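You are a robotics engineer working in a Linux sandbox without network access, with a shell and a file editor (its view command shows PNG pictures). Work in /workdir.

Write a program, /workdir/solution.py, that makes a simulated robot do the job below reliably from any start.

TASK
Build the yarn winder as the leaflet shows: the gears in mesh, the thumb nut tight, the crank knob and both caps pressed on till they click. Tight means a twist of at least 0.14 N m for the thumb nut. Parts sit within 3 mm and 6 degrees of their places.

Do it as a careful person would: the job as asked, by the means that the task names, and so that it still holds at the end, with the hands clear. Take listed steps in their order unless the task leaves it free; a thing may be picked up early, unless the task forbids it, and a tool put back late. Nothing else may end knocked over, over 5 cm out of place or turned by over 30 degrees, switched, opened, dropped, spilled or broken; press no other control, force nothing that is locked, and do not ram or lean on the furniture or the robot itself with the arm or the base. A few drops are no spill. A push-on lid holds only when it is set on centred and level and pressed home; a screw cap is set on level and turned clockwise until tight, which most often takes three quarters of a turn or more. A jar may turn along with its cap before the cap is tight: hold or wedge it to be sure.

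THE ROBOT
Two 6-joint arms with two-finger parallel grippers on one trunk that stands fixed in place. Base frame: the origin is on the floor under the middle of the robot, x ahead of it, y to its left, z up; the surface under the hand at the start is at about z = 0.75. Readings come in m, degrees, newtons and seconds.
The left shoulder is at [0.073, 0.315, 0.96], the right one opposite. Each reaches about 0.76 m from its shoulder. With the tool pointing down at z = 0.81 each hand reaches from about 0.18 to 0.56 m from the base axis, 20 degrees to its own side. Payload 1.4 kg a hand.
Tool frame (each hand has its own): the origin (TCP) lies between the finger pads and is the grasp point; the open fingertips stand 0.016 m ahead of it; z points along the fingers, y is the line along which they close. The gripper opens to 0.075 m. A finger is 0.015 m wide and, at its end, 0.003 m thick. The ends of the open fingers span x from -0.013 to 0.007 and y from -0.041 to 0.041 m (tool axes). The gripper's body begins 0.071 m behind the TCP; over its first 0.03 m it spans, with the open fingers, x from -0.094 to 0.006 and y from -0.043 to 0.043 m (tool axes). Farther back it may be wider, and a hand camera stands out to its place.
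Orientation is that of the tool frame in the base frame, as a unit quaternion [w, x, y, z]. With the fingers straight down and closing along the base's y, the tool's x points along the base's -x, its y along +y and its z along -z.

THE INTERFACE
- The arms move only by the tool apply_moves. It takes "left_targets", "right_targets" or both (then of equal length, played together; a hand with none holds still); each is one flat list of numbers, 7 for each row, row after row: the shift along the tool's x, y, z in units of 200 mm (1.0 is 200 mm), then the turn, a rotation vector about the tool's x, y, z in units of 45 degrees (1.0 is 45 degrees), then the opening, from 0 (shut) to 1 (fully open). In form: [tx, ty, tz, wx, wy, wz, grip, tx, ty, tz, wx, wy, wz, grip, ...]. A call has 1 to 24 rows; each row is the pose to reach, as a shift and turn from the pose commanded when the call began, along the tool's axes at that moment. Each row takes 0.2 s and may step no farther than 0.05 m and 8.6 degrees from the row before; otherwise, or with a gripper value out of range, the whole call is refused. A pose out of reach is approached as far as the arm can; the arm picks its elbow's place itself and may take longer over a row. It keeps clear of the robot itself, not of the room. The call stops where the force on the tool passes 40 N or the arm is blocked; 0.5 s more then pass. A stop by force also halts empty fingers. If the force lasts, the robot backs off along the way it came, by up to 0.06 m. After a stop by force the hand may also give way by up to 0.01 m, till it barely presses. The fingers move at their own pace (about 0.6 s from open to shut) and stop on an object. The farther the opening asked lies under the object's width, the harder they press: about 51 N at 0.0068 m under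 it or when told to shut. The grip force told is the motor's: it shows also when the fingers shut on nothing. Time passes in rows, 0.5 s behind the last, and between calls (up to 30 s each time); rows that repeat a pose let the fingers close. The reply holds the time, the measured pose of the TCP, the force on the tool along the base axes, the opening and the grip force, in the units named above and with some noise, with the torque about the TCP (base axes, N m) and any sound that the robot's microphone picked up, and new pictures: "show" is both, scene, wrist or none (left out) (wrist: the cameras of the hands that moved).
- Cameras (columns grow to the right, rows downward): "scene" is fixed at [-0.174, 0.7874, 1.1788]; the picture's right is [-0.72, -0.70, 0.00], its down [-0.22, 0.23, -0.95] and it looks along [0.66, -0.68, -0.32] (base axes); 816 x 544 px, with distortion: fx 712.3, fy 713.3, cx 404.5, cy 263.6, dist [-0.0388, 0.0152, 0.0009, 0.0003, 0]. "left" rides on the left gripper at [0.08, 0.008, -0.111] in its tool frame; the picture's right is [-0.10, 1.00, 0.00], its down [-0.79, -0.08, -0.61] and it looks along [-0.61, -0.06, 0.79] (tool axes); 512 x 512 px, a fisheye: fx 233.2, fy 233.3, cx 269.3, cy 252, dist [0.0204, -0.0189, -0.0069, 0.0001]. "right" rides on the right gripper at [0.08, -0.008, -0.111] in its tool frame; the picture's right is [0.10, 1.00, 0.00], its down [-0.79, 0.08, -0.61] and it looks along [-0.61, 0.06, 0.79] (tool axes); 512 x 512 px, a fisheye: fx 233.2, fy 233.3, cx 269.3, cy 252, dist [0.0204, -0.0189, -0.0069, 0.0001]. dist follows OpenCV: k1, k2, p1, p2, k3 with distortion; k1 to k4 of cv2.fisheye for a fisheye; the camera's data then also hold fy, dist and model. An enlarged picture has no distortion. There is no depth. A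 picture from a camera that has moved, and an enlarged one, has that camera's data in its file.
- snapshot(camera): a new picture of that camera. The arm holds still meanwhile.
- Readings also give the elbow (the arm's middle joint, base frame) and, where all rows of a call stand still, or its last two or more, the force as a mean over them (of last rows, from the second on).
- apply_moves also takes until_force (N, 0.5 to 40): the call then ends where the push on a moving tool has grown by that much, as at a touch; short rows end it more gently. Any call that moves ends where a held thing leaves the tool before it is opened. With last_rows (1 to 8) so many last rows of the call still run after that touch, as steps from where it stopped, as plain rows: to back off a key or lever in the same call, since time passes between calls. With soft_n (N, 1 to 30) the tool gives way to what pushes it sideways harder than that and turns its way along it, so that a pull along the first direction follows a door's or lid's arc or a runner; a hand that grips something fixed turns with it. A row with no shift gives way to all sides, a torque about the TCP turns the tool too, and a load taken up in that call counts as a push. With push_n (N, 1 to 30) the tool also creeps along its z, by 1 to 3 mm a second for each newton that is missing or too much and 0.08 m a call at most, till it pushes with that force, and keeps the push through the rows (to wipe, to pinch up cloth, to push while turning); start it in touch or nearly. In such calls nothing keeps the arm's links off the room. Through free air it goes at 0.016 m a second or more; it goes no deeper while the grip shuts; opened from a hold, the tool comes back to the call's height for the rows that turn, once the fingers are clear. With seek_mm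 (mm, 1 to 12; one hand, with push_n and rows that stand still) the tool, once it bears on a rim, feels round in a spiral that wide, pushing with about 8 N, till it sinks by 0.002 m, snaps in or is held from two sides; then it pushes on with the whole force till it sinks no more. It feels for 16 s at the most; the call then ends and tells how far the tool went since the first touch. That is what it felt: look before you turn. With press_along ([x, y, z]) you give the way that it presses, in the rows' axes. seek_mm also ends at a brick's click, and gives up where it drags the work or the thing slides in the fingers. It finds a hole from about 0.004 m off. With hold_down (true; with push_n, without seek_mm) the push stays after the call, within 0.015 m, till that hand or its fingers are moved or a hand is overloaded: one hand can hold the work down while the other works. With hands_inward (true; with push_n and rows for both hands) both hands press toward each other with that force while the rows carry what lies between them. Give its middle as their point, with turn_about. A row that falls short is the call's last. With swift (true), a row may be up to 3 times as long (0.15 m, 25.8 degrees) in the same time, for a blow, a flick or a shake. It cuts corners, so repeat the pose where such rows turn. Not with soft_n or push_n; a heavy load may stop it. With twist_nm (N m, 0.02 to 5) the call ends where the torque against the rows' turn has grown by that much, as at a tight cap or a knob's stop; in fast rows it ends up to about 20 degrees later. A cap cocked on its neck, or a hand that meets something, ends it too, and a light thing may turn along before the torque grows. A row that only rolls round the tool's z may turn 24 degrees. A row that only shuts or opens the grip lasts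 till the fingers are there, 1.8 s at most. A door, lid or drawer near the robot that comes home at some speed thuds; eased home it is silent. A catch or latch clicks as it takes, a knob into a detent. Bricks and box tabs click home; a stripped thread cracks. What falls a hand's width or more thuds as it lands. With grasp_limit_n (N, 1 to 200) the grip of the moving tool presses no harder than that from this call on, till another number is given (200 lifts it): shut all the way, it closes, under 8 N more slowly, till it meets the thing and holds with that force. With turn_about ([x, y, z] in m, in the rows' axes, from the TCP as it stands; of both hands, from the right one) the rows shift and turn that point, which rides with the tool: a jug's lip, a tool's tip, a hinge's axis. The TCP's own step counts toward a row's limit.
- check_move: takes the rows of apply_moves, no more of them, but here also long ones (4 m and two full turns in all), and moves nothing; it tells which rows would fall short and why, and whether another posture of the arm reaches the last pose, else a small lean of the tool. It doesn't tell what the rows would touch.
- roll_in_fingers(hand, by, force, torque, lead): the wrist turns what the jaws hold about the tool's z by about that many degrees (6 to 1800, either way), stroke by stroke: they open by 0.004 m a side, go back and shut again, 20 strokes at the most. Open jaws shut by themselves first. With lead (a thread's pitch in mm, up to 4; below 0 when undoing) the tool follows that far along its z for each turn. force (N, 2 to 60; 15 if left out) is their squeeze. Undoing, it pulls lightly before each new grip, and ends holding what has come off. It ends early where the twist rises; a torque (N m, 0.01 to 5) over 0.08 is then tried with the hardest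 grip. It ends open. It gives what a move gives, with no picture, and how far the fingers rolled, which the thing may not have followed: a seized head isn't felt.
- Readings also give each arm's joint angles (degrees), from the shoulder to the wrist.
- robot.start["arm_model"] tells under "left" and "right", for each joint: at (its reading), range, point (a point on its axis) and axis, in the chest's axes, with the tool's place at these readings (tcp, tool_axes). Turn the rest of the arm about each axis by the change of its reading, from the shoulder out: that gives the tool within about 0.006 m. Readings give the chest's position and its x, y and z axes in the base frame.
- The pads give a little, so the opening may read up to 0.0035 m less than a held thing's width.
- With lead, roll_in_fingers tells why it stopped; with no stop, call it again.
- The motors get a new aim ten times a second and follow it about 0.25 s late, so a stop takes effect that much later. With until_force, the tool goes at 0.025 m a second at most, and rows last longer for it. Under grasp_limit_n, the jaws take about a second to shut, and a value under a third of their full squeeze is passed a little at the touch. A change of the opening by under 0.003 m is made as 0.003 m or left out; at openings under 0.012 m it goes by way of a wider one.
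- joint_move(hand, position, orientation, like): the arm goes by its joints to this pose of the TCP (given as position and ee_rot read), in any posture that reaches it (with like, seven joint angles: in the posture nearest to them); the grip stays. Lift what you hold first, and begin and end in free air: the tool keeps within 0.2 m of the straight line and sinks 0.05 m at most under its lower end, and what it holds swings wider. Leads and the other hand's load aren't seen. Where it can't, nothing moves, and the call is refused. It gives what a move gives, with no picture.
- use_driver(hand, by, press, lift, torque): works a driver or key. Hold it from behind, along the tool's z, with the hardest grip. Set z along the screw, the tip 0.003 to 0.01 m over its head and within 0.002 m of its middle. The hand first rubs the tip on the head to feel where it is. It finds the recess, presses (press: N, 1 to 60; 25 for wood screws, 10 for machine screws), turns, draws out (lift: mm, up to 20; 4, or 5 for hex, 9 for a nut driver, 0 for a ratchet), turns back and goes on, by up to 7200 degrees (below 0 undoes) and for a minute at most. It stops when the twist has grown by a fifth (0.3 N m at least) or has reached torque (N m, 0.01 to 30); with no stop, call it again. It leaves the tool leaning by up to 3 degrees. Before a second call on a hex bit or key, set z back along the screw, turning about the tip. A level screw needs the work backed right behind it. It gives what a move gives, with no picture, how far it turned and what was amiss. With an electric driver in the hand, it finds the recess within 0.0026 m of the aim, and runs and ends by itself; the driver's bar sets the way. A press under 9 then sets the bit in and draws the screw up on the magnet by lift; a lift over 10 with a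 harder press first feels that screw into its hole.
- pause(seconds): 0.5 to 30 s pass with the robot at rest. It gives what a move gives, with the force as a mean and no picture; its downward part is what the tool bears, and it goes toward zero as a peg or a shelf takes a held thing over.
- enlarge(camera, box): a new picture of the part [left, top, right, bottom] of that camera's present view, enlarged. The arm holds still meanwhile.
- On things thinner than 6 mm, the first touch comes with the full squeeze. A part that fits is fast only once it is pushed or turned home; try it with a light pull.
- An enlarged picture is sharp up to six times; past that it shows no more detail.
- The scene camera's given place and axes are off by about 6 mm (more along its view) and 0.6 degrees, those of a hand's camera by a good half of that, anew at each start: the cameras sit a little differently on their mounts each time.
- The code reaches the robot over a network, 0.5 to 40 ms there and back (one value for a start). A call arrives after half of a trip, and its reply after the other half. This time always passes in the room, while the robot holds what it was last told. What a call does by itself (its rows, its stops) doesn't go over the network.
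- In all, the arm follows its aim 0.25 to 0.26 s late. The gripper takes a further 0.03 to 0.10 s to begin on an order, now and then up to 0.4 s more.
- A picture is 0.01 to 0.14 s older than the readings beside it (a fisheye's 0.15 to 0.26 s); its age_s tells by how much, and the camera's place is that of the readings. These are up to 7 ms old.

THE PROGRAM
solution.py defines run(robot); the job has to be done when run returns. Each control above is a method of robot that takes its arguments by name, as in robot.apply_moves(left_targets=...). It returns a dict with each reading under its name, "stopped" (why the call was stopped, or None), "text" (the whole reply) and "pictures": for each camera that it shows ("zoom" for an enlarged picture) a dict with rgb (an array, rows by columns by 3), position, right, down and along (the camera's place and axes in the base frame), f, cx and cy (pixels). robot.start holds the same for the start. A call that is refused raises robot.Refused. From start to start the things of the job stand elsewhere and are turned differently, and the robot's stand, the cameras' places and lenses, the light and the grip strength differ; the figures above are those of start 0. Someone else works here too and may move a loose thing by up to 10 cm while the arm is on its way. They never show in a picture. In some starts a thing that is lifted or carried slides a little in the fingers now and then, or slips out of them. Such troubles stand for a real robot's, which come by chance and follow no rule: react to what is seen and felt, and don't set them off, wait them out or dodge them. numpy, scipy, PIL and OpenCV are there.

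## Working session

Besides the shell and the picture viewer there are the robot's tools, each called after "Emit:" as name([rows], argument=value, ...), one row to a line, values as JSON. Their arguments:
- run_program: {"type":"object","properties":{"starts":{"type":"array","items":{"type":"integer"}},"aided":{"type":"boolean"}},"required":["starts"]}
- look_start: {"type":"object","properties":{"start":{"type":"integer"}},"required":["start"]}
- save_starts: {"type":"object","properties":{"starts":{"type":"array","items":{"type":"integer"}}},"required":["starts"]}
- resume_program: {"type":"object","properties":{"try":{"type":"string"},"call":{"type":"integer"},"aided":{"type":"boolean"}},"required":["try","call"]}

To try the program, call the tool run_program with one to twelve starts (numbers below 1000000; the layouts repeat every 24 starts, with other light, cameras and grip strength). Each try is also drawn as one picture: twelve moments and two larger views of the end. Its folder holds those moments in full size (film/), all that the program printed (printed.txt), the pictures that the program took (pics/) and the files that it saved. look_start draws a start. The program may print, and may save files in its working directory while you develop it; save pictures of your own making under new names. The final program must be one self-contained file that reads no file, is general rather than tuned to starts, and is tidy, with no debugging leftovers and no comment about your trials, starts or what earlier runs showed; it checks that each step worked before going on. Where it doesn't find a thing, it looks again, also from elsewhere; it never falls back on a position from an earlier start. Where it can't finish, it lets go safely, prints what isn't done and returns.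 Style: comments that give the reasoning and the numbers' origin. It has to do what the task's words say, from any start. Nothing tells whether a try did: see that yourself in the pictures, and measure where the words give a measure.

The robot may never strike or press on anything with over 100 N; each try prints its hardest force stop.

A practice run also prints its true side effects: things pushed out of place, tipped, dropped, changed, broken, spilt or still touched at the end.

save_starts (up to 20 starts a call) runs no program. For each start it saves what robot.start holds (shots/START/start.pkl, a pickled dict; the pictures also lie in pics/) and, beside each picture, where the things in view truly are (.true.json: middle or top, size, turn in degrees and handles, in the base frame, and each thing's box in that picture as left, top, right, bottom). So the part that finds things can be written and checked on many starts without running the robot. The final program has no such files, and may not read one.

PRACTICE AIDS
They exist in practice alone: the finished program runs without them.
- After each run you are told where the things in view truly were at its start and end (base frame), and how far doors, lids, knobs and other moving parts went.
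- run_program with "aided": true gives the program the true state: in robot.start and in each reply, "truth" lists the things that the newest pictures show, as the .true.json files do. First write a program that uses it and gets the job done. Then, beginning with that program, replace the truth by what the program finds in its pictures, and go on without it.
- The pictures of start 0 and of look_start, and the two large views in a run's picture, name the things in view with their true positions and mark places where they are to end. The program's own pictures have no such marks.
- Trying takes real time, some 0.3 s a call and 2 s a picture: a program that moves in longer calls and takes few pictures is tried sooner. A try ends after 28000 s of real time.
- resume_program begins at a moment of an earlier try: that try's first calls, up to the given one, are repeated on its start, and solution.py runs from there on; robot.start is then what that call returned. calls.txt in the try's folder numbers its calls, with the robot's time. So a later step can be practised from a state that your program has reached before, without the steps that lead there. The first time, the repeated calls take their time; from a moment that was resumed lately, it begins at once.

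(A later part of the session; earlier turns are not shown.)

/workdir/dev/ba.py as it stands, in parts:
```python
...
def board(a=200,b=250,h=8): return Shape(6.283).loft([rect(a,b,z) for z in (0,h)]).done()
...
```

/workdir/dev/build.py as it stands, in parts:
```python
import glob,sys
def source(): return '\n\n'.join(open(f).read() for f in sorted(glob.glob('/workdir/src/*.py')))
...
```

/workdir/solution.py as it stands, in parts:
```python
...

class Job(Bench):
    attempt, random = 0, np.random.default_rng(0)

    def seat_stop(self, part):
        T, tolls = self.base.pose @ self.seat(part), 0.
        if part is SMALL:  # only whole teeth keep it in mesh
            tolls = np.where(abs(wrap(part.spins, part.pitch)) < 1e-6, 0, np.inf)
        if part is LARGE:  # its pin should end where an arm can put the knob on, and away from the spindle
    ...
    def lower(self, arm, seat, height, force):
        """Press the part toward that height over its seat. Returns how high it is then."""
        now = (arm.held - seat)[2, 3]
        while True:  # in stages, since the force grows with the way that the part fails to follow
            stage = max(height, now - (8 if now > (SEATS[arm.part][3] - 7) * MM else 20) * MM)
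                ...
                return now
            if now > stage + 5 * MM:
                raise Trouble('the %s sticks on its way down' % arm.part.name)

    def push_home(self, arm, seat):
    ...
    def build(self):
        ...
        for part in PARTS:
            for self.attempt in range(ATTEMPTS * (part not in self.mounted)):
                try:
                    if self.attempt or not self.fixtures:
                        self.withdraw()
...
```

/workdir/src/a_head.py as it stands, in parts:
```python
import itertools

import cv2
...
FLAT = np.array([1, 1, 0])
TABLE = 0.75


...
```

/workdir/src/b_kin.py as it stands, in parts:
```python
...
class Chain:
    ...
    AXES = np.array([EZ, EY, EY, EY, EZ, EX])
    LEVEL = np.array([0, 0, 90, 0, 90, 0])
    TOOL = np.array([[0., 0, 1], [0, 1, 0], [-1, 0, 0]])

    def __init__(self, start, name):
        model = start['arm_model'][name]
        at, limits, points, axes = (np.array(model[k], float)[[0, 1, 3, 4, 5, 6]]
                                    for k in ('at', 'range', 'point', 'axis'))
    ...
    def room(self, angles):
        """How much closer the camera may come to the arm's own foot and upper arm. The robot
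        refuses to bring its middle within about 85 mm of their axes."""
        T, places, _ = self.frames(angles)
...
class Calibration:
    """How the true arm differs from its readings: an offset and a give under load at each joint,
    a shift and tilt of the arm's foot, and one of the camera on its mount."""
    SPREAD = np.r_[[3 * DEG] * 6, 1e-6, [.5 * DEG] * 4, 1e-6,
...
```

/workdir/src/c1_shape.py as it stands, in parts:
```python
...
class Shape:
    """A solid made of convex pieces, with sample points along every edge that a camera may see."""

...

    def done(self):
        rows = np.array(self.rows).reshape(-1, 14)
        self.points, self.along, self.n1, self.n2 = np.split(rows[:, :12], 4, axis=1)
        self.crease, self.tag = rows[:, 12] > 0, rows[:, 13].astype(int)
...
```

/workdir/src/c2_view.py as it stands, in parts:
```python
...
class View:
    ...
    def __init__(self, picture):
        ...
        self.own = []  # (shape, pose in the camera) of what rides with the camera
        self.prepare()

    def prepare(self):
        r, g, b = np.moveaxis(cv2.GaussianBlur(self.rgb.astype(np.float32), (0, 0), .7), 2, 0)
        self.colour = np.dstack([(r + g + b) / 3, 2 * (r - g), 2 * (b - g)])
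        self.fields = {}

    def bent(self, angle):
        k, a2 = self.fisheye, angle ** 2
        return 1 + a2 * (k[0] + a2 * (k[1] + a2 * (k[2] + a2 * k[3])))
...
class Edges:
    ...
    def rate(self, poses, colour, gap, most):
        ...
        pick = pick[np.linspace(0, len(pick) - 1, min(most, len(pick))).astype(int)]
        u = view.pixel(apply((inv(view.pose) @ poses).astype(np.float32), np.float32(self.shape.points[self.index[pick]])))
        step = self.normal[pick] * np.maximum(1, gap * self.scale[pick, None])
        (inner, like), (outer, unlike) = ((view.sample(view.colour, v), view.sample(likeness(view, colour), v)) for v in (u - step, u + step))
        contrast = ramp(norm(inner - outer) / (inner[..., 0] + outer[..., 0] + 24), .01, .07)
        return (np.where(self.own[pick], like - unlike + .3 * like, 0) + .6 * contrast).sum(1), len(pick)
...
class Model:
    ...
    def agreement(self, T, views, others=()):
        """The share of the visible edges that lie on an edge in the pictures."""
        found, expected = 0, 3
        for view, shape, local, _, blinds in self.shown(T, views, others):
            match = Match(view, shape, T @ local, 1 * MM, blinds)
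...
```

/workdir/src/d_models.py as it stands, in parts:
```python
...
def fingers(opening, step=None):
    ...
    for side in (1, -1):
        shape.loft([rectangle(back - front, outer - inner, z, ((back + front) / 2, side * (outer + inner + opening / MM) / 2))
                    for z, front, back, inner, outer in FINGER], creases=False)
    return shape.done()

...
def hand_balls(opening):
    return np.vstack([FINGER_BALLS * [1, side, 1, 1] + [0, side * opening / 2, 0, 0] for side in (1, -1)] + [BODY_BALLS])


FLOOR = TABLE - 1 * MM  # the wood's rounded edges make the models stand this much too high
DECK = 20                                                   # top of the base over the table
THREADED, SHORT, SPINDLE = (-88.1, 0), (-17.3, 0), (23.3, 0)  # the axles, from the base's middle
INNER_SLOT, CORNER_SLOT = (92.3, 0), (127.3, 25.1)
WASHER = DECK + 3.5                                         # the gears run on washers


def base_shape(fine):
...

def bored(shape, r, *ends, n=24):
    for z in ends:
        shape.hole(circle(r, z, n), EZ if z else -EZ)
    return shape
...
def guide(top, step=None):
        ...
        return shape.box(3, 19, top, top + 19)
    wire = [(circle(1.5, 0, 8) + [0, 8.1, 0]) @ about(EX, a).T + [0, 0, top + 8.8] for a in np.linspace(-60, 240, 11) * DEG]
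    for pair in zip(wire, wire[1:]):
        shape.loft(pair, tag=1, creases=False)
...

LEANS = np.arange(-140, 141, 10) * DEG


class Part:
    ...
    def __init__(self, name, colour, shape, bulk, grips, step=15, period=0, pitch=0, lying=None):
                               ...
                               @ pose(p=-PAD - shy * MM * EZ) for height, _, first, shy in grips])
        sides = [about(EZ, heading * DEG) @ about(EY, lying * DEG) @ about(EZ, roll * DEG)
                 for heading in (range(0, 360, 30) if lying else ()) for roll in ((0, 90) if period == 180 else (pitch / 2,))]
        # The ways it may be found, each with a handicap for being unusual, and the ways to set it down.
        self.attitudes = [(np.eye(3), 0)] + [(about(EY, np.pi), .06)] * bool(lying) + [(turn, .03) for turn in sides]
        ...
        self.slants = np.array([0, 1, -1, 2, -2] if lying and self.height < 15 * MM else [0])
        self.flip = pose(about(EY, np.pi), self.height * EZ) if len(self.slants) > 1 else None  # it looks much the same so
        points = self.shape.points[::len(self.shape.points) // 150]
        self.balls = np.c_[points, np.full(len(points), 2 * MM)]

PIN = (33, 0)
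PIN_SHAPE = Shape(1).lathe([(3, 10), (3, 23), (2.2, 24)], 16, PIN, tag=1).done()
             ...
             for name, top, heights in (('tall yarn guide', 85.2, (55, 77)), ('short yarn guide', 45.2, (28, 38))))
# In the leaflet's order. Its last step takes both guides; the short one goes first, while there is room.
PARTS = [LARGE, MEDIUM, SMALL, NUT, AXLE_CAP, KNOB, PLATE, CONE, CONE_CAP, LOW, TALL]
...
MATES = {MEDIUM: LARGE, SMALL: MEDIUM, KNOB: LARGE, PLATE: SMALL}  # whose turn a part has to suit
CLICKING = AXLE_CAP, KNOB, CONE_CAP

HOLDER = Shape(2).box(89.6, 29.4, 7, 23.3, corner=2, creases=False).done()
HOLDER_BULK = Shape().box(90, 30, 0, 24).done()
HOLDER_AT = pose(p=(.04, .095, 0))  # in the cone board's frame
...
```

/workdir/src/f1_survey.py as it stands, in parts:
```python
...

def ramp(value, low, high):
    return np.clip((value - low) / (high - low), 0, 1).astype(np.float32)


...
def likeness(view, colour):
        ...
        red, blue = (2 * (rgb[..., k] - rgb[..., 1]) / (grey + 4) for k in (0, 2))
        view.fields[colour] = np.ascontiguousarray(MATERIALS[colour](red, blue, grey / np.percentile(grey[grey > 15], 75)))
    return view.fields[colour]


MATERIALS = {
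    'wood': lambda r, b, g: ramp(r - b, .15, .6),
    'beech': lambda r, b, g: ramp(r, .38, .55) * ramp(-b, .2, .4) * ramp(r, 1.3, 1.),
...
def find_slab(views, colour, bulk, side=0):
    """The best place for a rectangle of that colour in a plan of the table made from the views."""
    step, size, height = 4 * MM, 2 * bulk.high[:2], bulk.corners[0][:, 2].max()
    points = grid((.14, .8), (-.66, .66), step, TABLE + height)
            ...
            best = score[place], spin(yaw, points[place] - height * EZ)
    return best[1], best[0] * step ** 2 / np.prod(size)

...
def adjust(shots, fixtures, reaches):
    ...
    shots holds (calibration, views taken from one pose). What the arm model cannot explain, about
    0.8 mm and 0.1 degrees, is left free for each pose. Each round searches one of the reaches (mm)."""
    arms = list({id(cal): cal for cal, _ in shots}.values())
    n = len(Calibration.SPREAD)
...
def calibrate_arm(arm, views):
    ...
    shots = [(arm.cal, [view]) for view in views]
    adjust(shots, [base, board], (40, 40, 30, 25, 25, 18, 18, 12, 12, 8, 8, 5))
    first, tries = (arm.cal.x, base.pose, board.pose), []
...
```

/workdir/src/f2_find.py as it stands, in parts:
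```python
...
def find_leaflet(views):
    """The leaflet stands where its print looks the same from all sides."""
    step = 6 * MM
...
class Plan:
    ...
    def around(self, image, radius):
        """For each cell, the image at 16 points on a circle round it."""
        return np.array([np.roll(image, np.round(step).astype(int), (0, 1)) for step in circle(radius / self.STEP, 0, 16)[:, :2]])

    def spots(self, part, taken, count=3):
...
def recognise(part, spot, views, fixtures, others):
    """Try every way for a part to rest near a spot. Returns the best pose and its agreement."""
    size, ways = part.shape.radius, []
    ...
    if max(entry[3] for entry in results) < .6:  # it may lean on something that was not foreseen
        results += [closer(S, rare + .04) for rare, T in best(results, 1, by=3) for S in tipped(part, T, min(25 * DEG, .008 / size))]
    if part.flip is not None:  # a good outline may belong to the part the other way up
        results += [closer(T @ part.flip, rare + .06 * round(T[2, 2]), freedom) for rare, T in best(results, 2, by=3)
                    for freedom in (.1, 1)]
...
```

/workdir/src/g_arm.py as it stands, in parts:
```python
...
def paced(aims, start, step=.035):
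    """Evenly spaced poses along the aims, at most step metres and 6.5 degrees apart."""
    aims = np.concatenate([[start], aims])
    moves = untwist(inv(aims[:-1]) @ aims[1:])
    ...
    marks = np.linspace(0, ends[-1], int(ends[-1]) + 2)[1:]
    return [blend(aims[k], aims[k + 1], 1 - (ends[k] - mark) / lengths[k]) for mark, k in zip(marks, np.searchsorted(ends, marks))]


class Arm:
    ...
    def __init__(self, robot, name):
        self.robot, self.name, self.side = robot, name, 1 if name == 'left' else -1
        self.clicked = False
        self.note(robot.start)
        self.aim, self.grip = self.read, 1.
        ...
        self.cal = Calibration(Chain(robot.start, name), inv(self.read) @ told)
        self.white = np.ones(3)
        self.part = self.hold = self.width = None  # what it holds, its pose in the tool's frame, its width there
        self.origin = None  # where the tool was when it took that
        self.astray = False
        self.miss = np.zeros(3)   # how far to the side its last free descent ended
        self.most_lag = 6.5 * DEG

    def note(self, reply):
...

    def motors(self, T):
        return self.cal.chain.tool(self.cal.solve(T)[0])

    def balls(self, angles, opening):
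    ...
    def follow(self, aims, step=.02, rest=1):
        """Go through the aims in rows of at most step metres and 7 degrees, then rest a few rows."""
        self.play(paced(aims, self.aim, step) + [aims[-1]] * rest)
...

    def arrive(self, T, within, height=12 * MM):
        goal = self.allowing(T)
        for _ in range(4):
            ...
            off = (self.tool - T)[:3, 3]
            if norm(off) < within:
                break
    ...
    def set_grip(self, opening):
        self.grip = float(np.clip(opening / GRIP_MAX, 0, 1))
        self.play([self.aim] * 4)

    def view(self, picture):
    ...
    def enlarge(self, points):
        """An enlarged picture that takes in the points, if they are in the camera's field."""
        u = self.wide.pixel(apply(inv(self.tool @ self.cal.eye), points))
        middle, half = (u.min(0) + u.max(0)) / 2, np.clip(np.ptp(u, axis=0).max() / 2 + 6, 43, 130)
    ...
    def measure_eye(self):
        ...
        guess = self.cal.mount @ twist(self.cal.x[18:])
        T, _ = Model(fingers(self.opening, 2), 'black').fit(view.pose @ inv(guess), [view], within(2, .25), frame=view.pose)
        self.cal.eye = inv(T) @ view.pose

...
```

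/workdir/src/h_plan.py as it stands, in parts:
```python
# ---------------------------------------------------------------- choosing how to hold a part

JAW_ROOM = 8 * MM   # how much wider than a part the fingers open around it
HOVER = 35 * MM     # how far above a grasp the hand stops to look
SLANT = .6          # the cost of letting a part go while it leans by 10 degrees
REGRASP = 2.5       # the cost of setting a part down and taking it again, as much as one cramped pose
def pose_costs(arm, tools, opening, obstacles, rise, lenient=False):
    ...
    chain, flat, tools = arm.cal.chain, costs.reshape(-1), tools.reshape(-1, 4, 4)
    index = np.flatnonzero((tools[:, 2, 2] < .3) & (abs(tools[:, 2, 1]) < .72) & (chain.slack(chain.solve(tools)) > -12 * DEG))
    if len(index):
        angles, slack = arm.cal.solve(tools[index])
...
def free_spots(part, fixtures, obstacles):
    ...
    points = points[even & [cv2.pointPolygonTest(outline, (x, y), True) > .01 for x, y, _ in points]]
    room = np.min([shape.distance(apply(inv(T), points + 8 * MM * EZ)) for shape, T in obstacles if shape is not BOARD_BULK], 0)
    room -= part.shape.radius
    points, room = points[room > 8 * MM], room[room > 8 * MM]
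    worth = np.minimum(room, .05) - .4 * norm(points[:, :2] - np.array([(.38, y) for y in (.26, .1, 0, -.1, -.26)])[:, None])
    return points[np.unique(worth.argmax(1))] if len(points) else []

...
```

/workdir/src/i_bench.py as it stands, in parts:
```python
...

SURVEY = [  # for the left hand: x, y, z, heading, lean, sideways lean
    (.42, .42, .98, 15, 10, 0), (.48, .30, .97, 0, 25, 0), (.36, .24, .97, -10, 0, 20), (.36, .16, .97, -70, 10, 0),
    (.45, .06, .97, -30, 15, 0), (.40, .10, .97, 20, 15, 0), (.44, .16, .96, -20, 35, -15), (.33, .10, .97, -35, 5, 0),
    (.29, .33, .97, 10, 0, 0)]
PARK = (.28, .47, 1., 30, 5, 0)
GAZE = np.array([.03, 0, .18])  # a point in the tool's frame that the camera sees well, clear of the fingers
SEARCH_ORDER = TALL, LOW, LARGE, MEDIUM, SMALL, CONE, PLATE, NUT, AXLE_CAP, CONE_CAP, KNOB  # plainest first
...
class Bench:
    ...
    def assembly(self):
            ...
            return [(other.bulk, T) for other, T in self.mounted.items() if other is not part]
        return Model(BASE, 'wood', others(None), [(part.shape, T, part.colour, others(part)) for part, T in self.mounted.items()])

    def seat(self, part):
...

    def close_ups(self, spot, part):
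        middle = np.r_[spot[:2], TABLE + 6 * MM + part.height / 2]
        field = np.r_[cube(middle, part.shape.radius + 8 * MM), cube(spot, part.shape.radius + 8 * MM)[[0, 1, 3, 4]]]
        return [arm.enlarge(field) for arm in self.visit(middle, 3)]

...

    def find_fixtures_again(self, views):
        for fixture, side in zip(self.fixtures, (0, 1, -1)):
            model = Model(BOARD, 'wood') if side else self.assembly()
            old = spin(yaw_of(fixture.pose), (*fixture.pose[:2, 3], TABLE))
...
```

```bash
cd /workdir && cat > t.py <<'E'
exec(open('dev/ed.py').read())
sub('j','''        now = (arm.held - seat)[2, 3]
        while True:  # in stages''','''        now, jams = (arm.held - seat)[2, 3], 0
        while True:  # in stages''')
sub('j','''            if now > stage + 5 * MM:
                raise Trouble('the %s sticks on its way down' % arm.part.name)
''','''            if now > stage + 5 * MM:  # a pull to the side makes it bind, so give way to the peg
                seat, jams = shifted(seat, (arm.held - seat)[:3, 3] * FLAT), jams + 1
                if jams > 2:
                    raise Trouble('the %s sticks on its way down' % arm.part.name)
''')
sub('j','''class Job(Bench):
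    attempt, random = 0, np.random.default_rng(0)
''','''class Job(Bench):
    """Puts the parts on. A step that finds something amiss raises Trouble, and build starts the part anew."""

    def __init__(self, robot):
        super().__init__(robot)
        self.attempt, self.random = 0, np.random.default_rng(0)
''')
sub('j','''            for self.attempt in range(ATTEMPTS * (part not in self.mounted)):
                try:
                    if self.attempt or not self.fixtures:''','''            if part in self.mounted: continue  #DBG
            for attempt in range(ATTEMPTS):
                self.attempt = attempt
                try:
                    if attempt or not self.fixtures:''')
E
python3 t.py; cp -r src bak/src_c11b; grep -n '' src/*.py | grep -v '#DBG' | awk -F: '{l=$0; sub(/^[^:]*:[^:]*:/,"",l); if(length(l)>120) print length(l), $1":"$2}' | tr '\n' ';'
python3 dev/build.py final; python3 - <<'E'
import ast,collections
s=open('/workdir/solution.py').read(); t=ast.parse(s)
used=collections.Counter()
for n in ast.walk(t):
    if isinstance(n,ast.Name) and isinstance(n.ctx,ast.Load): used[n.id]+=1
    if isinstance(n,ast.Attribute) and isinstance(n.ctx,ast.Load): used[n.attr]+=1
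for n in ast.walk(t):
    if isinstance(n,(ast.FunctionDef,ast.ClassDef)) and not used[n.name] and not n.name.startswith('__'): print('unused def',n.name)
    if isinstance(n,ast.Attribute) and isinstance(n.ctx,ast.Store) and not used[n.attr]: print('unused attr',n.attr)
for n in t.body:
    if isinstance(n,ast.Assign):
        for m in ast.walk(n):
            if isinstance(m,ast.Name) and isinstance(m.ctx,ast.Store) and not used[m.id]: print('unused global',m.id)
for f in ast.walk(t):
    if isinstance(f,ast.FunctionDef):
        ld={m.id for m in ast.walk(f) if isinstance(m,ast.Name) and isinstance(m.ctx,ast.Load)}
        for m in ast.walk(f):
            if isinstance(m,ast.Name) and isinstance(m.ctx,ast.Store) and m.id not in ld and m.id!='_': print('unused local',f.name,m.id)
        for a in f.args.args:
            if a.arg not in ld and a.arg!='self': print('unused arg',f.name,a.arg)
E
grep -n 'phase\|find_slab(\|lying\b.*period' solution.py | cut -c1-150
```

```text
123 src/c2_view.py:118;142 src/c2_view.py:120;126 src/d_models.py:16;121 src/d_models.py:44;124 src/d_models.py:104;126 src/d_models.py:133;123 src/d_models.py:139;135 src/d_models.py:148;136 src/d_models.py:153;122 src/d_models.py:155;133 src/d_models.py:159;148 src/d_models.py:161;123 src/f1_survey.py:25;130 src/f2_find.py:48;133 src/f2_find.py:177;131 src/g_arm.py:44;124 src/g_arm.py:216;127 src/h_plan.py:15;128 src/h_plan.py:79;125 src/h_plan.py:82;130 src/i_bench.py:55;128 src/i_bench.py:112;123 src/i_bench.py:176;131 src/i_bench.py:188;135 src/i_bench.py:205;123 src/i_bench.py:220;121 src/i_bench.py:229;121 src/i_bench.py:234;134 src/i_bench.py:246;122 src/i_bench.py:247;126 src/j_job.py:41;122 src/j_job.py:121;148 src/j_job.py:143;126 src/j_job.py:187;131 src/j_job.py:298;122 src/j_job.py:327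;2152 lines
unused def run
261:def circle(r, z, n=48, at=(0, 0), phase=0):
262:    a = phase * DEG + np.arange(n) * 2 * np.pi / n
304:    def lathe(self, profile, n=48, at=(0, 0), phase=0, **options):
305:        return self.loft([circle(r, z, n, at, phase) for r, z in profile], **options)
722:                 for heading in (range(0, 360, 30) if lying else ()) for roll in ((0, 90) if period == 180 else (pitch / 2,))]
844:def find_slab(views, colour, bulk, side=0):
916:    base = Fixture(BASE, BASE_BULK, find_slab(views, 'beech', BASE_BULK)[0])
917:    board = Fixture(BOARD, BOARD_BULK, find_slab(views, 'board', BOARD_BULK, arm.side)[0])
1639:            new = find_slab(views, 'board' if side else 'beech', fixture.bulk, side)[0]
```

```bash
cd /workdir && cat > t.py <<'E'
exec(open('dev/ed.py').read())
# ---- head
sub('a','import itertools\n','''"""Builds the yarn winder with two soft arms and the cameras on their hands.

The bores leave about a millimetre of play, while the arms truly stand some millimetres and degrees
off their readings and have no force sensor. Hence this plan:

1. Both hands tour the table. The base and the two boards have known shapes, so the same pictures
   tell where these lie and how each arm differs from its readings.
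2. Each part is picked out by its colour, and measured by fitting a solid model of it to enlarged
   pictures from three sides.
3. In the leaflet's order, each part is taken by the easiest hold with which it can also be put on.
   Where there is none, it is set down in between and taken again.
4. The held part and its peg are measured from one and the same pose of the hand, which cancels most
   of the arm's error. The last millimetre is found by dabbing.
5. The joints act as springs of known stiffness. Winding them up gives the push for the caps and the
   knob, and their lag measures the twist on the thumb nut.
6. Every part is inspected on its seat. After any mishap the hands withdraw and survey the table anew.

Lengths are in metres and angles in radians, unless marked otherwise. A "share" is the part of a
model's visible edges that lies on edges in the picture: 0.6 to 0.95 for a right pose in clear view,
down to half of that in shadow or between the fingers, and mostly under 0.3 for a wrong pose.
"""
import itertools
''')
sub('a','TABLE = 0.75\n','TABLE = 0.75  # height of the table top, as given\n')
# ---- kinematics
sub('b','''    LEVEL = np.array([0, 0, 90, 0, 90, 0])
    TOOL = np.array([[0., 0, 1], [0, 1, 0], [-1, 0, 0]])
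''','''    LEVEL = np.array([0, 0, 90, 0, 90, 0])                # the joints' readings in that pose, degrees
    TOOL = np.array([[0., 0, 1], [0, 1, 0], [-1, 0, 0]])  # the tool's axes in that pose
''')
sub('b','''        model = start['arm_model'][name]
''','''        model = start['arm_model'][name]  # it lists seven joints, of which the third stands still
''')
sub('b','''        refuses to bring its middle within about 85 mm of their axes."""''','''        refuses to bring its middle within about 85 mm of their axes; 10 mm are added to that."""''')
sub('b','''    a shift and tilt of the arm's foot, and one of the camera on its mount."""''','''    a shift and tilt of the arm's foot, and one of the camera on its mount. SPREAD is how large each
    may be, after the errors that are given for the robot. No weight acts on the first joint, and
    hardly any on the last."""''')
# ---- shapes
sub('c1','''def circle(r, z, n=48, at=(0, 0), phase=0):
    a = phase * DEG + np.arange(n) * 2 * np.pi / n''','''def circle(r, z, n=48, at=(0, 0)):
    a = np.arange(n) * 2 * np.pi / n''')
sub('c1','''    def lathe(self, profile, n=48, at=(0, 0), phase=0, **options):
        return self.loft([circle(r, z, n, at, phase) for r, z in profile], **options)''','''    def lathe(self, profile, n=48, at=(0, 0), **options):
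        """Add a round or n-sided solid from its profile of (radius, height)."""
        return self.loft([circle(r, z, n, at) for r, z in profile], **options)''')
sub('c1','''    """A solid made of convex pieces, with sample points along every edge that a camera may see."""''',
'''    """A solid made of convex pieces, with a sample point every step along each edge that a camera may see.

    Without a step it serves only for distances and for hiding things. An edge is a crease if its faces
    meet at over 53 degrees (cosine 0.6); others show only as outline. A tag other than 0 marks the edges
    that do not have the colour of the whole, such as those of a steel pin."""''')
sub('c1','''    def done(self):
''','''    def done(self):
        """Close the solid: gather its edges and faces in arrays, and work out its bounds."""
''')
# ---- pictures
sub('c2','''    def prepare(self):
        r, g, b''','''        # Brightness and two tints, slightly blurred against the camera's grain.
        r, g, b''')
sub('c2','''        self.prepare()

        # Bright''','''        # Bright''')
sub('c2','''        self.fields = {}

    def bent(self, angle):
''','''        self.fields = {}  # likeness to each material, worked out when first needed

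    def bent(self, angle):
        """The fisheye's distortion, as OpenCV defines it."""
''')
sub('c2','''        u = view.pixel(apply((inv(view.pose) @ poses).astype(np.float32), np.float32(self.shape.points[self.index[pick]])))
''','''        u = view.pixel(apply(np.float32(inv(view.pose) @ poses), np.float32(self.shape.points[self.index[pick]])))
''')
sub('c2','''        (inner, like), (outer, unlike) = ((view.sample(view.colour, v), view.sample(likeness(view, colour), v)) for v in (u - step, u + step))
''','''        inner, outer = (view.sample(view.colour, probe) for probe in (u - step, u + step))
        like, unlike = (view.sample(likeness(view, colour), probe) for probe in (u - step, u + step))
''')
sub('c2','''        """The share of the visible edges that lie on an edge in the pictures."""
        found, expected = 0, 3
''','''        """The share of the visible edges that lie within about 0.25 mm of an edge in the pictures."""
        found, expected = 0, 3  # the 3 keeps a handful of lucky samples from counting for much
''')
# ---- models
sub('d','''        shape.loft([rectangle(back - front, outer - inner, z, ((back + front) / 2, side * (outer + inner + opening / MM) / 2))
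                    for z''','''        shape.loft([rectangle(back - front, outer - inner, z,
                              ((back + front) / 2, side * (outer + inner + opening / MM) / 2))
                    for z''')
sub('d','''    return np.vstack([FINGER_BALLS * [1, side, 1, 1] + [0, side * opening / 2, 0, 0] for side in (1, -1)] + [BODY_BALLS])
''','''    both = [FINGER_BALLS * [1, side, 1, 1] + [0, side * opening / 2, 0, 0] for side in (1, -1)]
    return np.vstack(both + [BODY_BALLS])
''')
sub('d','''FLOOR = TABLE - 1 * MM  # the wood's rounded edges make the models stand this much too high
DECK = 20                                                   # top of the base over the table
THREADED, SHORT, SPINDLE = (-88.1, 0), (-17.3, 0), (23.3, 0)  # the axles, from the base's middle
INNER_SLOT, CORNER_SLOT = (92.3, 0), (127.3, 25.1)
WASHER = DECK + 3.5                                         # the gears run on washers
''','''FLOOR = TABLE - 1 * MM  # the wood's rounded edges make the models stand this much too high
# The base, in millimetres: its axles and slots from its middle, and heights over the table.
THREADED, SHORT, SPINDLE = (-88.1, 0), (-17.3, 0), (23.3, 0)
INNER_SLOT, CORNER_SLOT = (92.3, 0), (127.3, 25.1)
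DECK = 20
WASHER = DECK + 3.5  # the gears run on washers
''')
sub('d','''def bored(shape, r, *ends, n=24):
''','''def bored(shape, r, *ends, n=24):
    """The shape with the mouth of a bore on its axis at each of those heights."""
''')
sub('d','''    wire = [(circle(1.5, 0, 8) + [0, 8.1, 0]) @ about(EX, a).T + [0, 0, top + 8.8] for a in np.linspace(-60, 240, 11) * DEG]
''','''    section = circle(1.5, 0, 8) + [0, 8.1, 0]
    wire = [section @ about(EX, a).T + [0, 0, top + 8.8] for a in np.linspace(-60, 240, 11) * DEG]
''')
sub('d','''LEANS = np.arange(-140, 141, 10) * DEG
''','''LEANS = np.arange(-140, 141, 10) * DEG  # of the fingers against a part's axis; over 90 only if it lies or is upturned
''')
sub('d','''        sides = [about(EZ, heading * DEG) @ about(EY, lying * DEG) @ about(EZ, roll * DEG)
                 for heading in (range(0, 360, 30) if lying else ()) for roll in ((0, 90) if period == 180 else (pitch / 2,))]
''','''        rolls = (0, 90) if period == 180 else (pitch / 2,)
        sides = [about(EZ, heading * DEG) @ about(EY, lying * DEG) @ about(EZ, roll * DEG)
                 for heading in (range(0, 360, 30) if lying else ()) for roll in rolls]
''')
sub('d','''        self.flip = pose(about(EY, np.pi), self.height * EZ) if len(self.slants) > 1 else None  # it looks much the same so
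''','''        # It also looks much the same when it is flipped over.
        self.flip = pose(about(EY, np.pi), self.height * EZ) if len(self.slants) > 1 else None
''')
s=open('src/d_models.py').read()
a=s.index("PIN = (33, 0)"); b=s.index("# In the leaflet's order.")
s=s[:a]+'''PIN = (33, 0)  # the crank pin on the large gear
PIN_PROFILE = [(3, 10), (3, 23), (2.2, 24)]
PIN_SHAPE = Shape(1).lathe(PIN_PROFILE, 16, PIN, tag=1).done()
HUB = stack((13, 22)).done()
LARGE = Part('large gear', 'red',
             bored(gear(36, 42, 2.5).lathe([(13, 10), (13, 22)], 32), 5.2, 0, 22).lathe(PIN_PROFILE, 16, PIN, tag=1),
             stack((47.5, 10), (13, 22)).lathe([(3, 10), (3, 24)], 8, PIN),
             [(17.5, 26, 0), (19.5, 26, 0)], step=15, period=360, pitch=10)
MEDIUM = Part('medium gear', 'yellow',
              bored(gear(20, 22, 2.5).lathe([(11, 10), (11, 18)], 32), 4.2, 0, 18),
              stack((27.5, 10), (11, 18)),
              [(16.7, 22, 0), (18.5, 22, 0)], step=18, period=18, pitch=18)
SMALL = Part('small gear', 'blue',
             bored(gear(12, 12, 1.5).lathe([(11.5, 10), (11.5, 32)], 32)
                   .lathe([(9.25, 32), (9.25, 40.4), (7.9, 42)], 6), 3.7, 42, n=6),
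             stack((17.3, 10), (11.5, 32), (9.3, 42)),
             [(22, 23, 0), (28, 23, 0)], step=15, period=60, pitch=30, lying=98)
NUT = Part('thumb nut', 'black',
           bored(Shape(1.5).lathe([(9, 0), (9, 3)], 32).lathe([(14, 3), (14, 14)], 12), 4.3, 0, 14),
           stack((9, 3), (14, 14)),
           [(8.5, 27, 15), (10.5, 27, 15)], step=30, period=30, pitch=30, lying=90)
AXLE_CAP = Part('axle cap', 'black',
                bored(Shape(1).lathe([(9.05, 0), (9.05, 11.5), (5.6, 13)], 48), 4.3, 0),
                stack((9, 13)),
                [(4.5, 18, 0), (8, 18, 0)], lying=90)
KNOB = Part('crank knob', 'beech',
            bored(Shape(1).lathe([(8, 0), (8, 14), (9.3, 22), (10.05, 29), (9.95, 37), (6, 43)], 48), 3.3, 0),
            stack((8, 14), (10, 43)),
            [(32, 20, 0), (22, 18.8, 0), (9, 16, 0)], lying=86)
PLATE = Part('yarn plate', 'white',
             bored(Shape(2).lathe([(43, 0), (45.05, 2), (45.05, 4)], 96)
                   .lathe([(13.9, 4), (13.9, 16)], 6), 9.6, 0, 16, n=6),
             stack((45, 4), (13.9, 16)),
             [(11.5, 24, 0), (13.5, 24, 0)], step=60, period=60, pitch=30)
CONE = Part('winding cone', 'teal',
            bored(bored(Shape(2).lathe([(21, 0), (15, 85)], 64), 3.3, 85), 15.5, 0, n=48),
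            Shape().lathe([(21, 0), (15, 85)], 16),
            [(35, 37.5, 0), (55, 35, 0), (70, 33, 0)], lying=94)
CONE_CAP = Part('cone cap', 'white',
                bored(Shape(1).lathe([(14.05, 0), (14.05, 11.3), (9.3, 13)], 48), 3.3, 0),
                stack((14, 13)),
                [(4.5, 28, 0), (8, 28, 0)], lying=90)
TALL, LOW = (Part(name, 'beech', guide(top, 1.5), guide(top),
                  [(z, width, heading) for z in heights for width, heading in ((16, 0), (12, 90))],
                  step=180, period=180, lying=90)
             for name, top, heights in (('tall yarn guide', 85.2, (55, 77)), ('short yarn guide', 45.2, (28, 38))))
'''+s[b:]
open('src/d_models.py','w').write(s)
sub('d','''CLICKING = AXLE_CAP, KNOB, CONE_CAP

''','''CLICKING = AXLE_CAP, KNOB, CONE_CAP

# The block in which the guides stand at first.
''')
# ---- survey
sub('f1','''        view.fields[colour] = np.ascontiguousarray(MATERIALS[colour](red, blue, grey / np.percentile(grey[grey > 15], 75)))
''','''        light = grey / np.percentile(grey[grey > 15], 75)  # the table fills most of a picture
        view.fields[colour] = np.ascontiguousarray(MATERIALS[colour](red, blue, light))
''')
sub('f1','''MATERIALS = {
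''','''# From the red tint r, the blue tint b and the brightness g. Each ramp spans the gap between a material's
# values, as read off the pictures, and those of the nearest other one. 'wood' takes in beech and board.
MATERIALS = {
''')
sub('f1','''def ramp(value, low, high):
''','''def ramp(value, low, high):
    """0 at low, 1 at high, and straight in between."""
''')
sub('f1','''    return best[1], best[0] * step ** 2 / np.prod(size)''','''    return best[1]''')
sub('f1','''    """The best place for a rectangle of that colour in a plan of the table made from the views."""''',
'''    """The best place for a rectangle of that colour in a plan of the table made from the views.
    With side 1 it has to lie on the robot's left, with -1 on its right."""''')
sub('f1',"find_slab(views, 'beech', BASE_BULK)[0])","find_slab(views, 'beech', BASE_BULK))")
sub('f1',"BOARD_BULK, arm.side)[0])","BOARD_BULK, arm.side))")
sub('i',"fixture.bulk, side)[0]","fixture.bulk, side)")
sub('f1','''    0.8 mm and 0.1 degrees, is left free for each pose. Each round searches one of the reaches (mm)."""''',
'''    0.8 mm and 0.1 degrees, is left free for each pose. Each round searches one of the reaches (mm).
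    Returns the share of the edges that fit in the last round."""''')
sub('f1','''    adjust(shots, [base, board], (40, 40,''','''    # At first the edges may be off by the 6 degrees of error over the 0.4 m that the camera looks.
    adjust(shots, [base, board], (40, 40,''')
# ---- finding
sub('f2','''        return np.array([np.roll(image, np.round(step).astype(int), (0, 1)) for step in circle(radius / self.STEP, 0, 16)[:, :2]])
''','''        steps = np.round(circle(radius / self.STEP, 0, 16)[:, :2]).astype(int)
        return np.array([np.roll(image, step, (0, 1)) for step in steps])
''')
sub('f2','''        results += [closer(S, rare + .04) for rare, T in best(results, 1, by=3) for S in tipped(part, T, min(25 * DEG, .008 / size))]
''','''        results += [closer(S, rare + .04) for rare, T in best(results, 1, by=3)
                    for S in tipped(part, T, min(25 * DEG, 8 * MM / size))]
''')
sub('f2','''    """The leaflet stands where its print looks the same from all sides."""''','''    """The leaflet stands where its print looks the same from all sides. The arms have to keep off it."""''')
sub('f2','''    """Try every way for a part to rest near a spot. Returns the best pose and its agreement."""''',
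'''    """Try every way for a part to rest near a spot: all of them coarsely, then the best few finely.
    Unusual ways carry a small handicap (rare). Returns the best pose and its agreement."""''')
# ---- arm
sub('g','''    return [blend(aims[k], aims[k + 1], 1 - (ends[k] - mark) / lengths[k]) for mark, k in zip(marks, np.searchsorted(ends, marks))]
''','''    return [blend(aims[k], aims[k + 1], 1 - (ends[k] - mark) / lengths[k])
            for mark, k in zip(marks, np.searchsorted(ends, marks))]
''')
sub('g','''    """Evenly spaced poses along the aims, at most step metres and 6.5 degrees apart."""''',
'''    """Evenly spaced poses along the aims, at most step metres and 6.5 degrees apart.
    A row may go 0.05 m and 8.6 degrees."""''')
sub('g','''        T, _ = Model(fingers(self.opening, 2), 'black').fit(view.pose @ inv(guess), [view], within(2, .25), frame=view.pose)
''','''        model = Model(fingers(self.opening, 2), 'black')
        T, _ = model.fit(view.pose @ inv(guess), [view], within(2, .25), frame=view.pose)
''')
sub('g','''        self.clicked = False
        self.note(robot.start)''','''        self.clicked = False  # whether a click was heard since the last grasp
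        self.note(robot.start)''')
sub('g','''        self.white = np.ones(3)
        self.part = self.hold''','''        self.white = np.ones(3)  # the table's grey as its camera shows it
        self.wide = None         # its last fisheye picture
        self.part = self.hold''')
sub('g','''        self.origin = None  # where the tool was when it took that
        self.astray = False
        self.miss = np.zeros(3)   # how far to the side its last free descent ended
        self.most_lag = 6.5 * DEG
''','''        self.origin = None         # where the tool was when it took that
        self.astray = False        # whether a stop has left the commanded pose uncertain
        self.miss = np.zeros(3)    # how far to the side its last free descent ended
        self.most_lag = 6.5 * DEG  # how far a joint may be wound up for long; see firmest
''')
sub('g','''    def motors(self, T):
''','''    def motors(self, T):
        """The pose that the motors read when the tool truly is at T."""
''')
sub('g','''    def arrive(self, T, within, height=12 * MM):
''','''    def arrive(self, T, tolerance, height=12 * MM):
        """Descend on T again and again, allowing for the last miss. Returns how far off the tool ends."""
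''')
sub('g',"if norm(off) < within:","if norm(off) < tolerance:")
sub('g','''        self.play([self.aim] * 4)
''','''        self.play([self.aim] * 4)  # 0.8 s; the fingers take about 0.6 s
''')
sub('g','''        """An enlarged picture that takes in the points, if they are in the camera's field."""''',
'''        """An enlarged picture that takes in the points, if they are in the camera's field.
        Half a box of 43 pixels is the sixfold enlargement beyond which no detail is gained."""''')
sub('g','''        """Go through the aims in rows of at most step metres and 7 degrees, then rest a few rows."""''',
'''        """Go through the aims in rows of at most step metres, then rest a few rows."""''')
# ---- planning
sub('h','''how to hold a part

''','''how to hold a part
# All choices go by one cost. The pose that grazes an obstacle costs 2, and so does the one at a joint's
# limit or with level fingers; from 8 mm and 14 degrees of room on, and pointing down, a pose is free.

''')
sub('h','''    index = np.flatnonzero((tools[:, 2, 2] < .3) & (abs(tools[:, 2, 1]) < .72) & (chain.slack(chain.solve(tools)) > -12 * DEG))
''','''    # A quick sieve first: fingers not pointing up, jaws within 45 degrees of level, and roughly in reach.
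    index = np.flatnonzero((tools[:, 2, 2] < .3) & (abs(tools[:, 2, 1]) < .72)
                           & (chain.slack(chain.solve(tools)) > -12 * DEG))
''')
sub('h','''    room = np.min([shape.distance(apply(inv(T), points + 8 * MM * EZ)) for shape, T in obstacles if shape is not BOARD_BULK], 0)
''','''    room = np.min([shape.distance(apply(inv(T), points + 8 * MM * EZ))
                   for shape, T in obstacles if shape is not BOARD_BULK], 0)
''')
sub('h','''    worth = np.minimum(room, .05) - .4 * norm(points[:, :2] - np.array([(.38, y) for y in (.26, .1, 0, -.1, -.26)])[:, None])
''','''    handy = np.array([(.38, y) for y in (.26, .1, 0, -.1, -.26)])  # half way out in the arms' reach
    worth = np.minimum(room, .05) - .4 * norm(points[:, :2] - handy[:, None])
''')
# ---- bench
sub('i','''SURVEY = [  # for the left hand: x, y, z, heading, lean, sideways lean
''','''# Stations of the left hand, mirrored for the right: x, y, z (m), heading, lean, sideways lean (degrees).
# They clear the tallest part, and they move every joint, so that each joint's error shows.
SURVEY = [
''')
sub('i','''PARK = (.28, .47, 1., 30, 5, 0)
''','''PARK = (.28, .47, 1., 30, 5, 0)  # high and off to the side, out of the other arm's way
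''')
sub('i','''        return Model(BASE, 'wood', others(None), [(part.shape, T, part.colour, others(part)) for part, T in self.mounted.items()])
''','''        members = [(part.shape, T, part.colour, others(part)) for part, T in self.mounted.items()]
        return Model(BASE, 'wood', others(None), members)
''')
sub('i','''        field = np.r_[cube(middle, part.shape.radius + 8 * MM), cube(spot, part.shape.radius + 8 * MM)[[0, 1, 3, 4]]]
''','''        half = part.shape.radius + 8 * MM
        field = np.r_[cube(middle, half), cube(spot, half)[[0, 1, 3, 4]]]
''')
sub('i','''    def close_ups(self, spot, part):
''','''    def close_ups(self, spot, part):
        """Enlarged pictures from three sides that take in the part at a spot, whether it stands or lies."""
''')
sub('i','''    def find_fixtures_again(self, views):
''','''    def find_fixtures_again(self, views):
        """Each fixture is tried where it was and where its colour is now, in case it has been moved."""
''')
open('t2.py','w').write('')
E
python3 t.py && grep -n '' src/i_bench.py src/j_job.py | grep -v '#DBG' | awk -F: '{l=$0; sub(/^[^:]*:[^:]*:/,"",l); if(length(l)>120) print $0}'; grep -n 'prepare' dev/*.py src/*.py
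```

```text
src/i_bench.py:115:            options.append((np.sort(costs)[:30].clip(0, 20).mean() + 2 * norm(arm.tool[:3, 3] - spot), arm, eyes - spot, costs))
src/i_bench.py:182:                T, share = max((T, share), recognise(part, spot, views, self.fixtures, others), key=lambda found: found[1])
src/i_bench.py:194:        others = [(part.bulk, T) for part, T in self.places.items()] + [(arm.part.bulk, arm.held) for arm in self.arms if arm.part]
src/i_bench.py:211:            fits = [gear.model.fit(base @ old @ spin(step * gear.pitch / 3), views, within(.7, (.3, .3, gear.pitch / DEG / 6)), blinds)
src/i_bench.py:226:            views.append(self.sight_base(arm, apply(T, part.shape.middle))[part is KNOB or bool(part.shape.radius > .035)])
src/i_bench.py:235:            seen, share = fit_spin(part, start, views, within((.6, .6, 2), (1, 1, max(1, part.pitch / DEG / 5))), others)
src/i_bench.py:240:            cocked, better = max((fit_spin(part, S, views, within(2, 7), others) for S in tipped(part, start, 22 * DEG)),
src/i_bench.py:252:        tries = sorted((KNOB.model.narrow_down(T, views, within((.6, 2, 2), 1), others) for T in starts), key=lambda found: -found[1])
src/i_bench.py:253:        T, share = max((KNOB.model.fit(T, views, within(1, 1), others) for T, _ in tries[:4]), key=lambda found: found[1])
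src/j_job.py:41:            slid, better = max(map(fit, np.r_[backed_off(tool, -drops), tool @ turns] @ arm.hold), key=lambda found: found[1])
src/j_job.py:121:            cost, T, stop = min(((*stop.offer(arm), stop) for stop in stops), key=lambda offer: offer[0] + offer[2].to_go)
src/j_job.py:143:                T, share = mate.model.fit(self.base.pose @ self.mounted[mate], views, within(.4, (.3, .3, mate.pitch / DEG / 6)), self.blinds(mate))
src/j_job.py:187:                belief = (1 + ((miss @ along / (.6e-3 + 1.8e-3 * ray @ along)) ** 2 + (miss @ across / .6e-3) ** 2) / 4) ** -3
src/j_job.py:298:                T, share = fit_spin(NUT, shifted(seat, height * EZ), views[:1], within((.4, .4, 1.2), (1, 1, 6)), self.blinds(NUT))
src/j_job.py:327:                options.append(((own + self.seat_stop(part).putting()).min() + 3 * bool(shift) + abs(shift) / .02, shift))
dev/hooks.py:37:    v=View.__new__(View); v.__dict__.update(d); v.prepare(); return v
```

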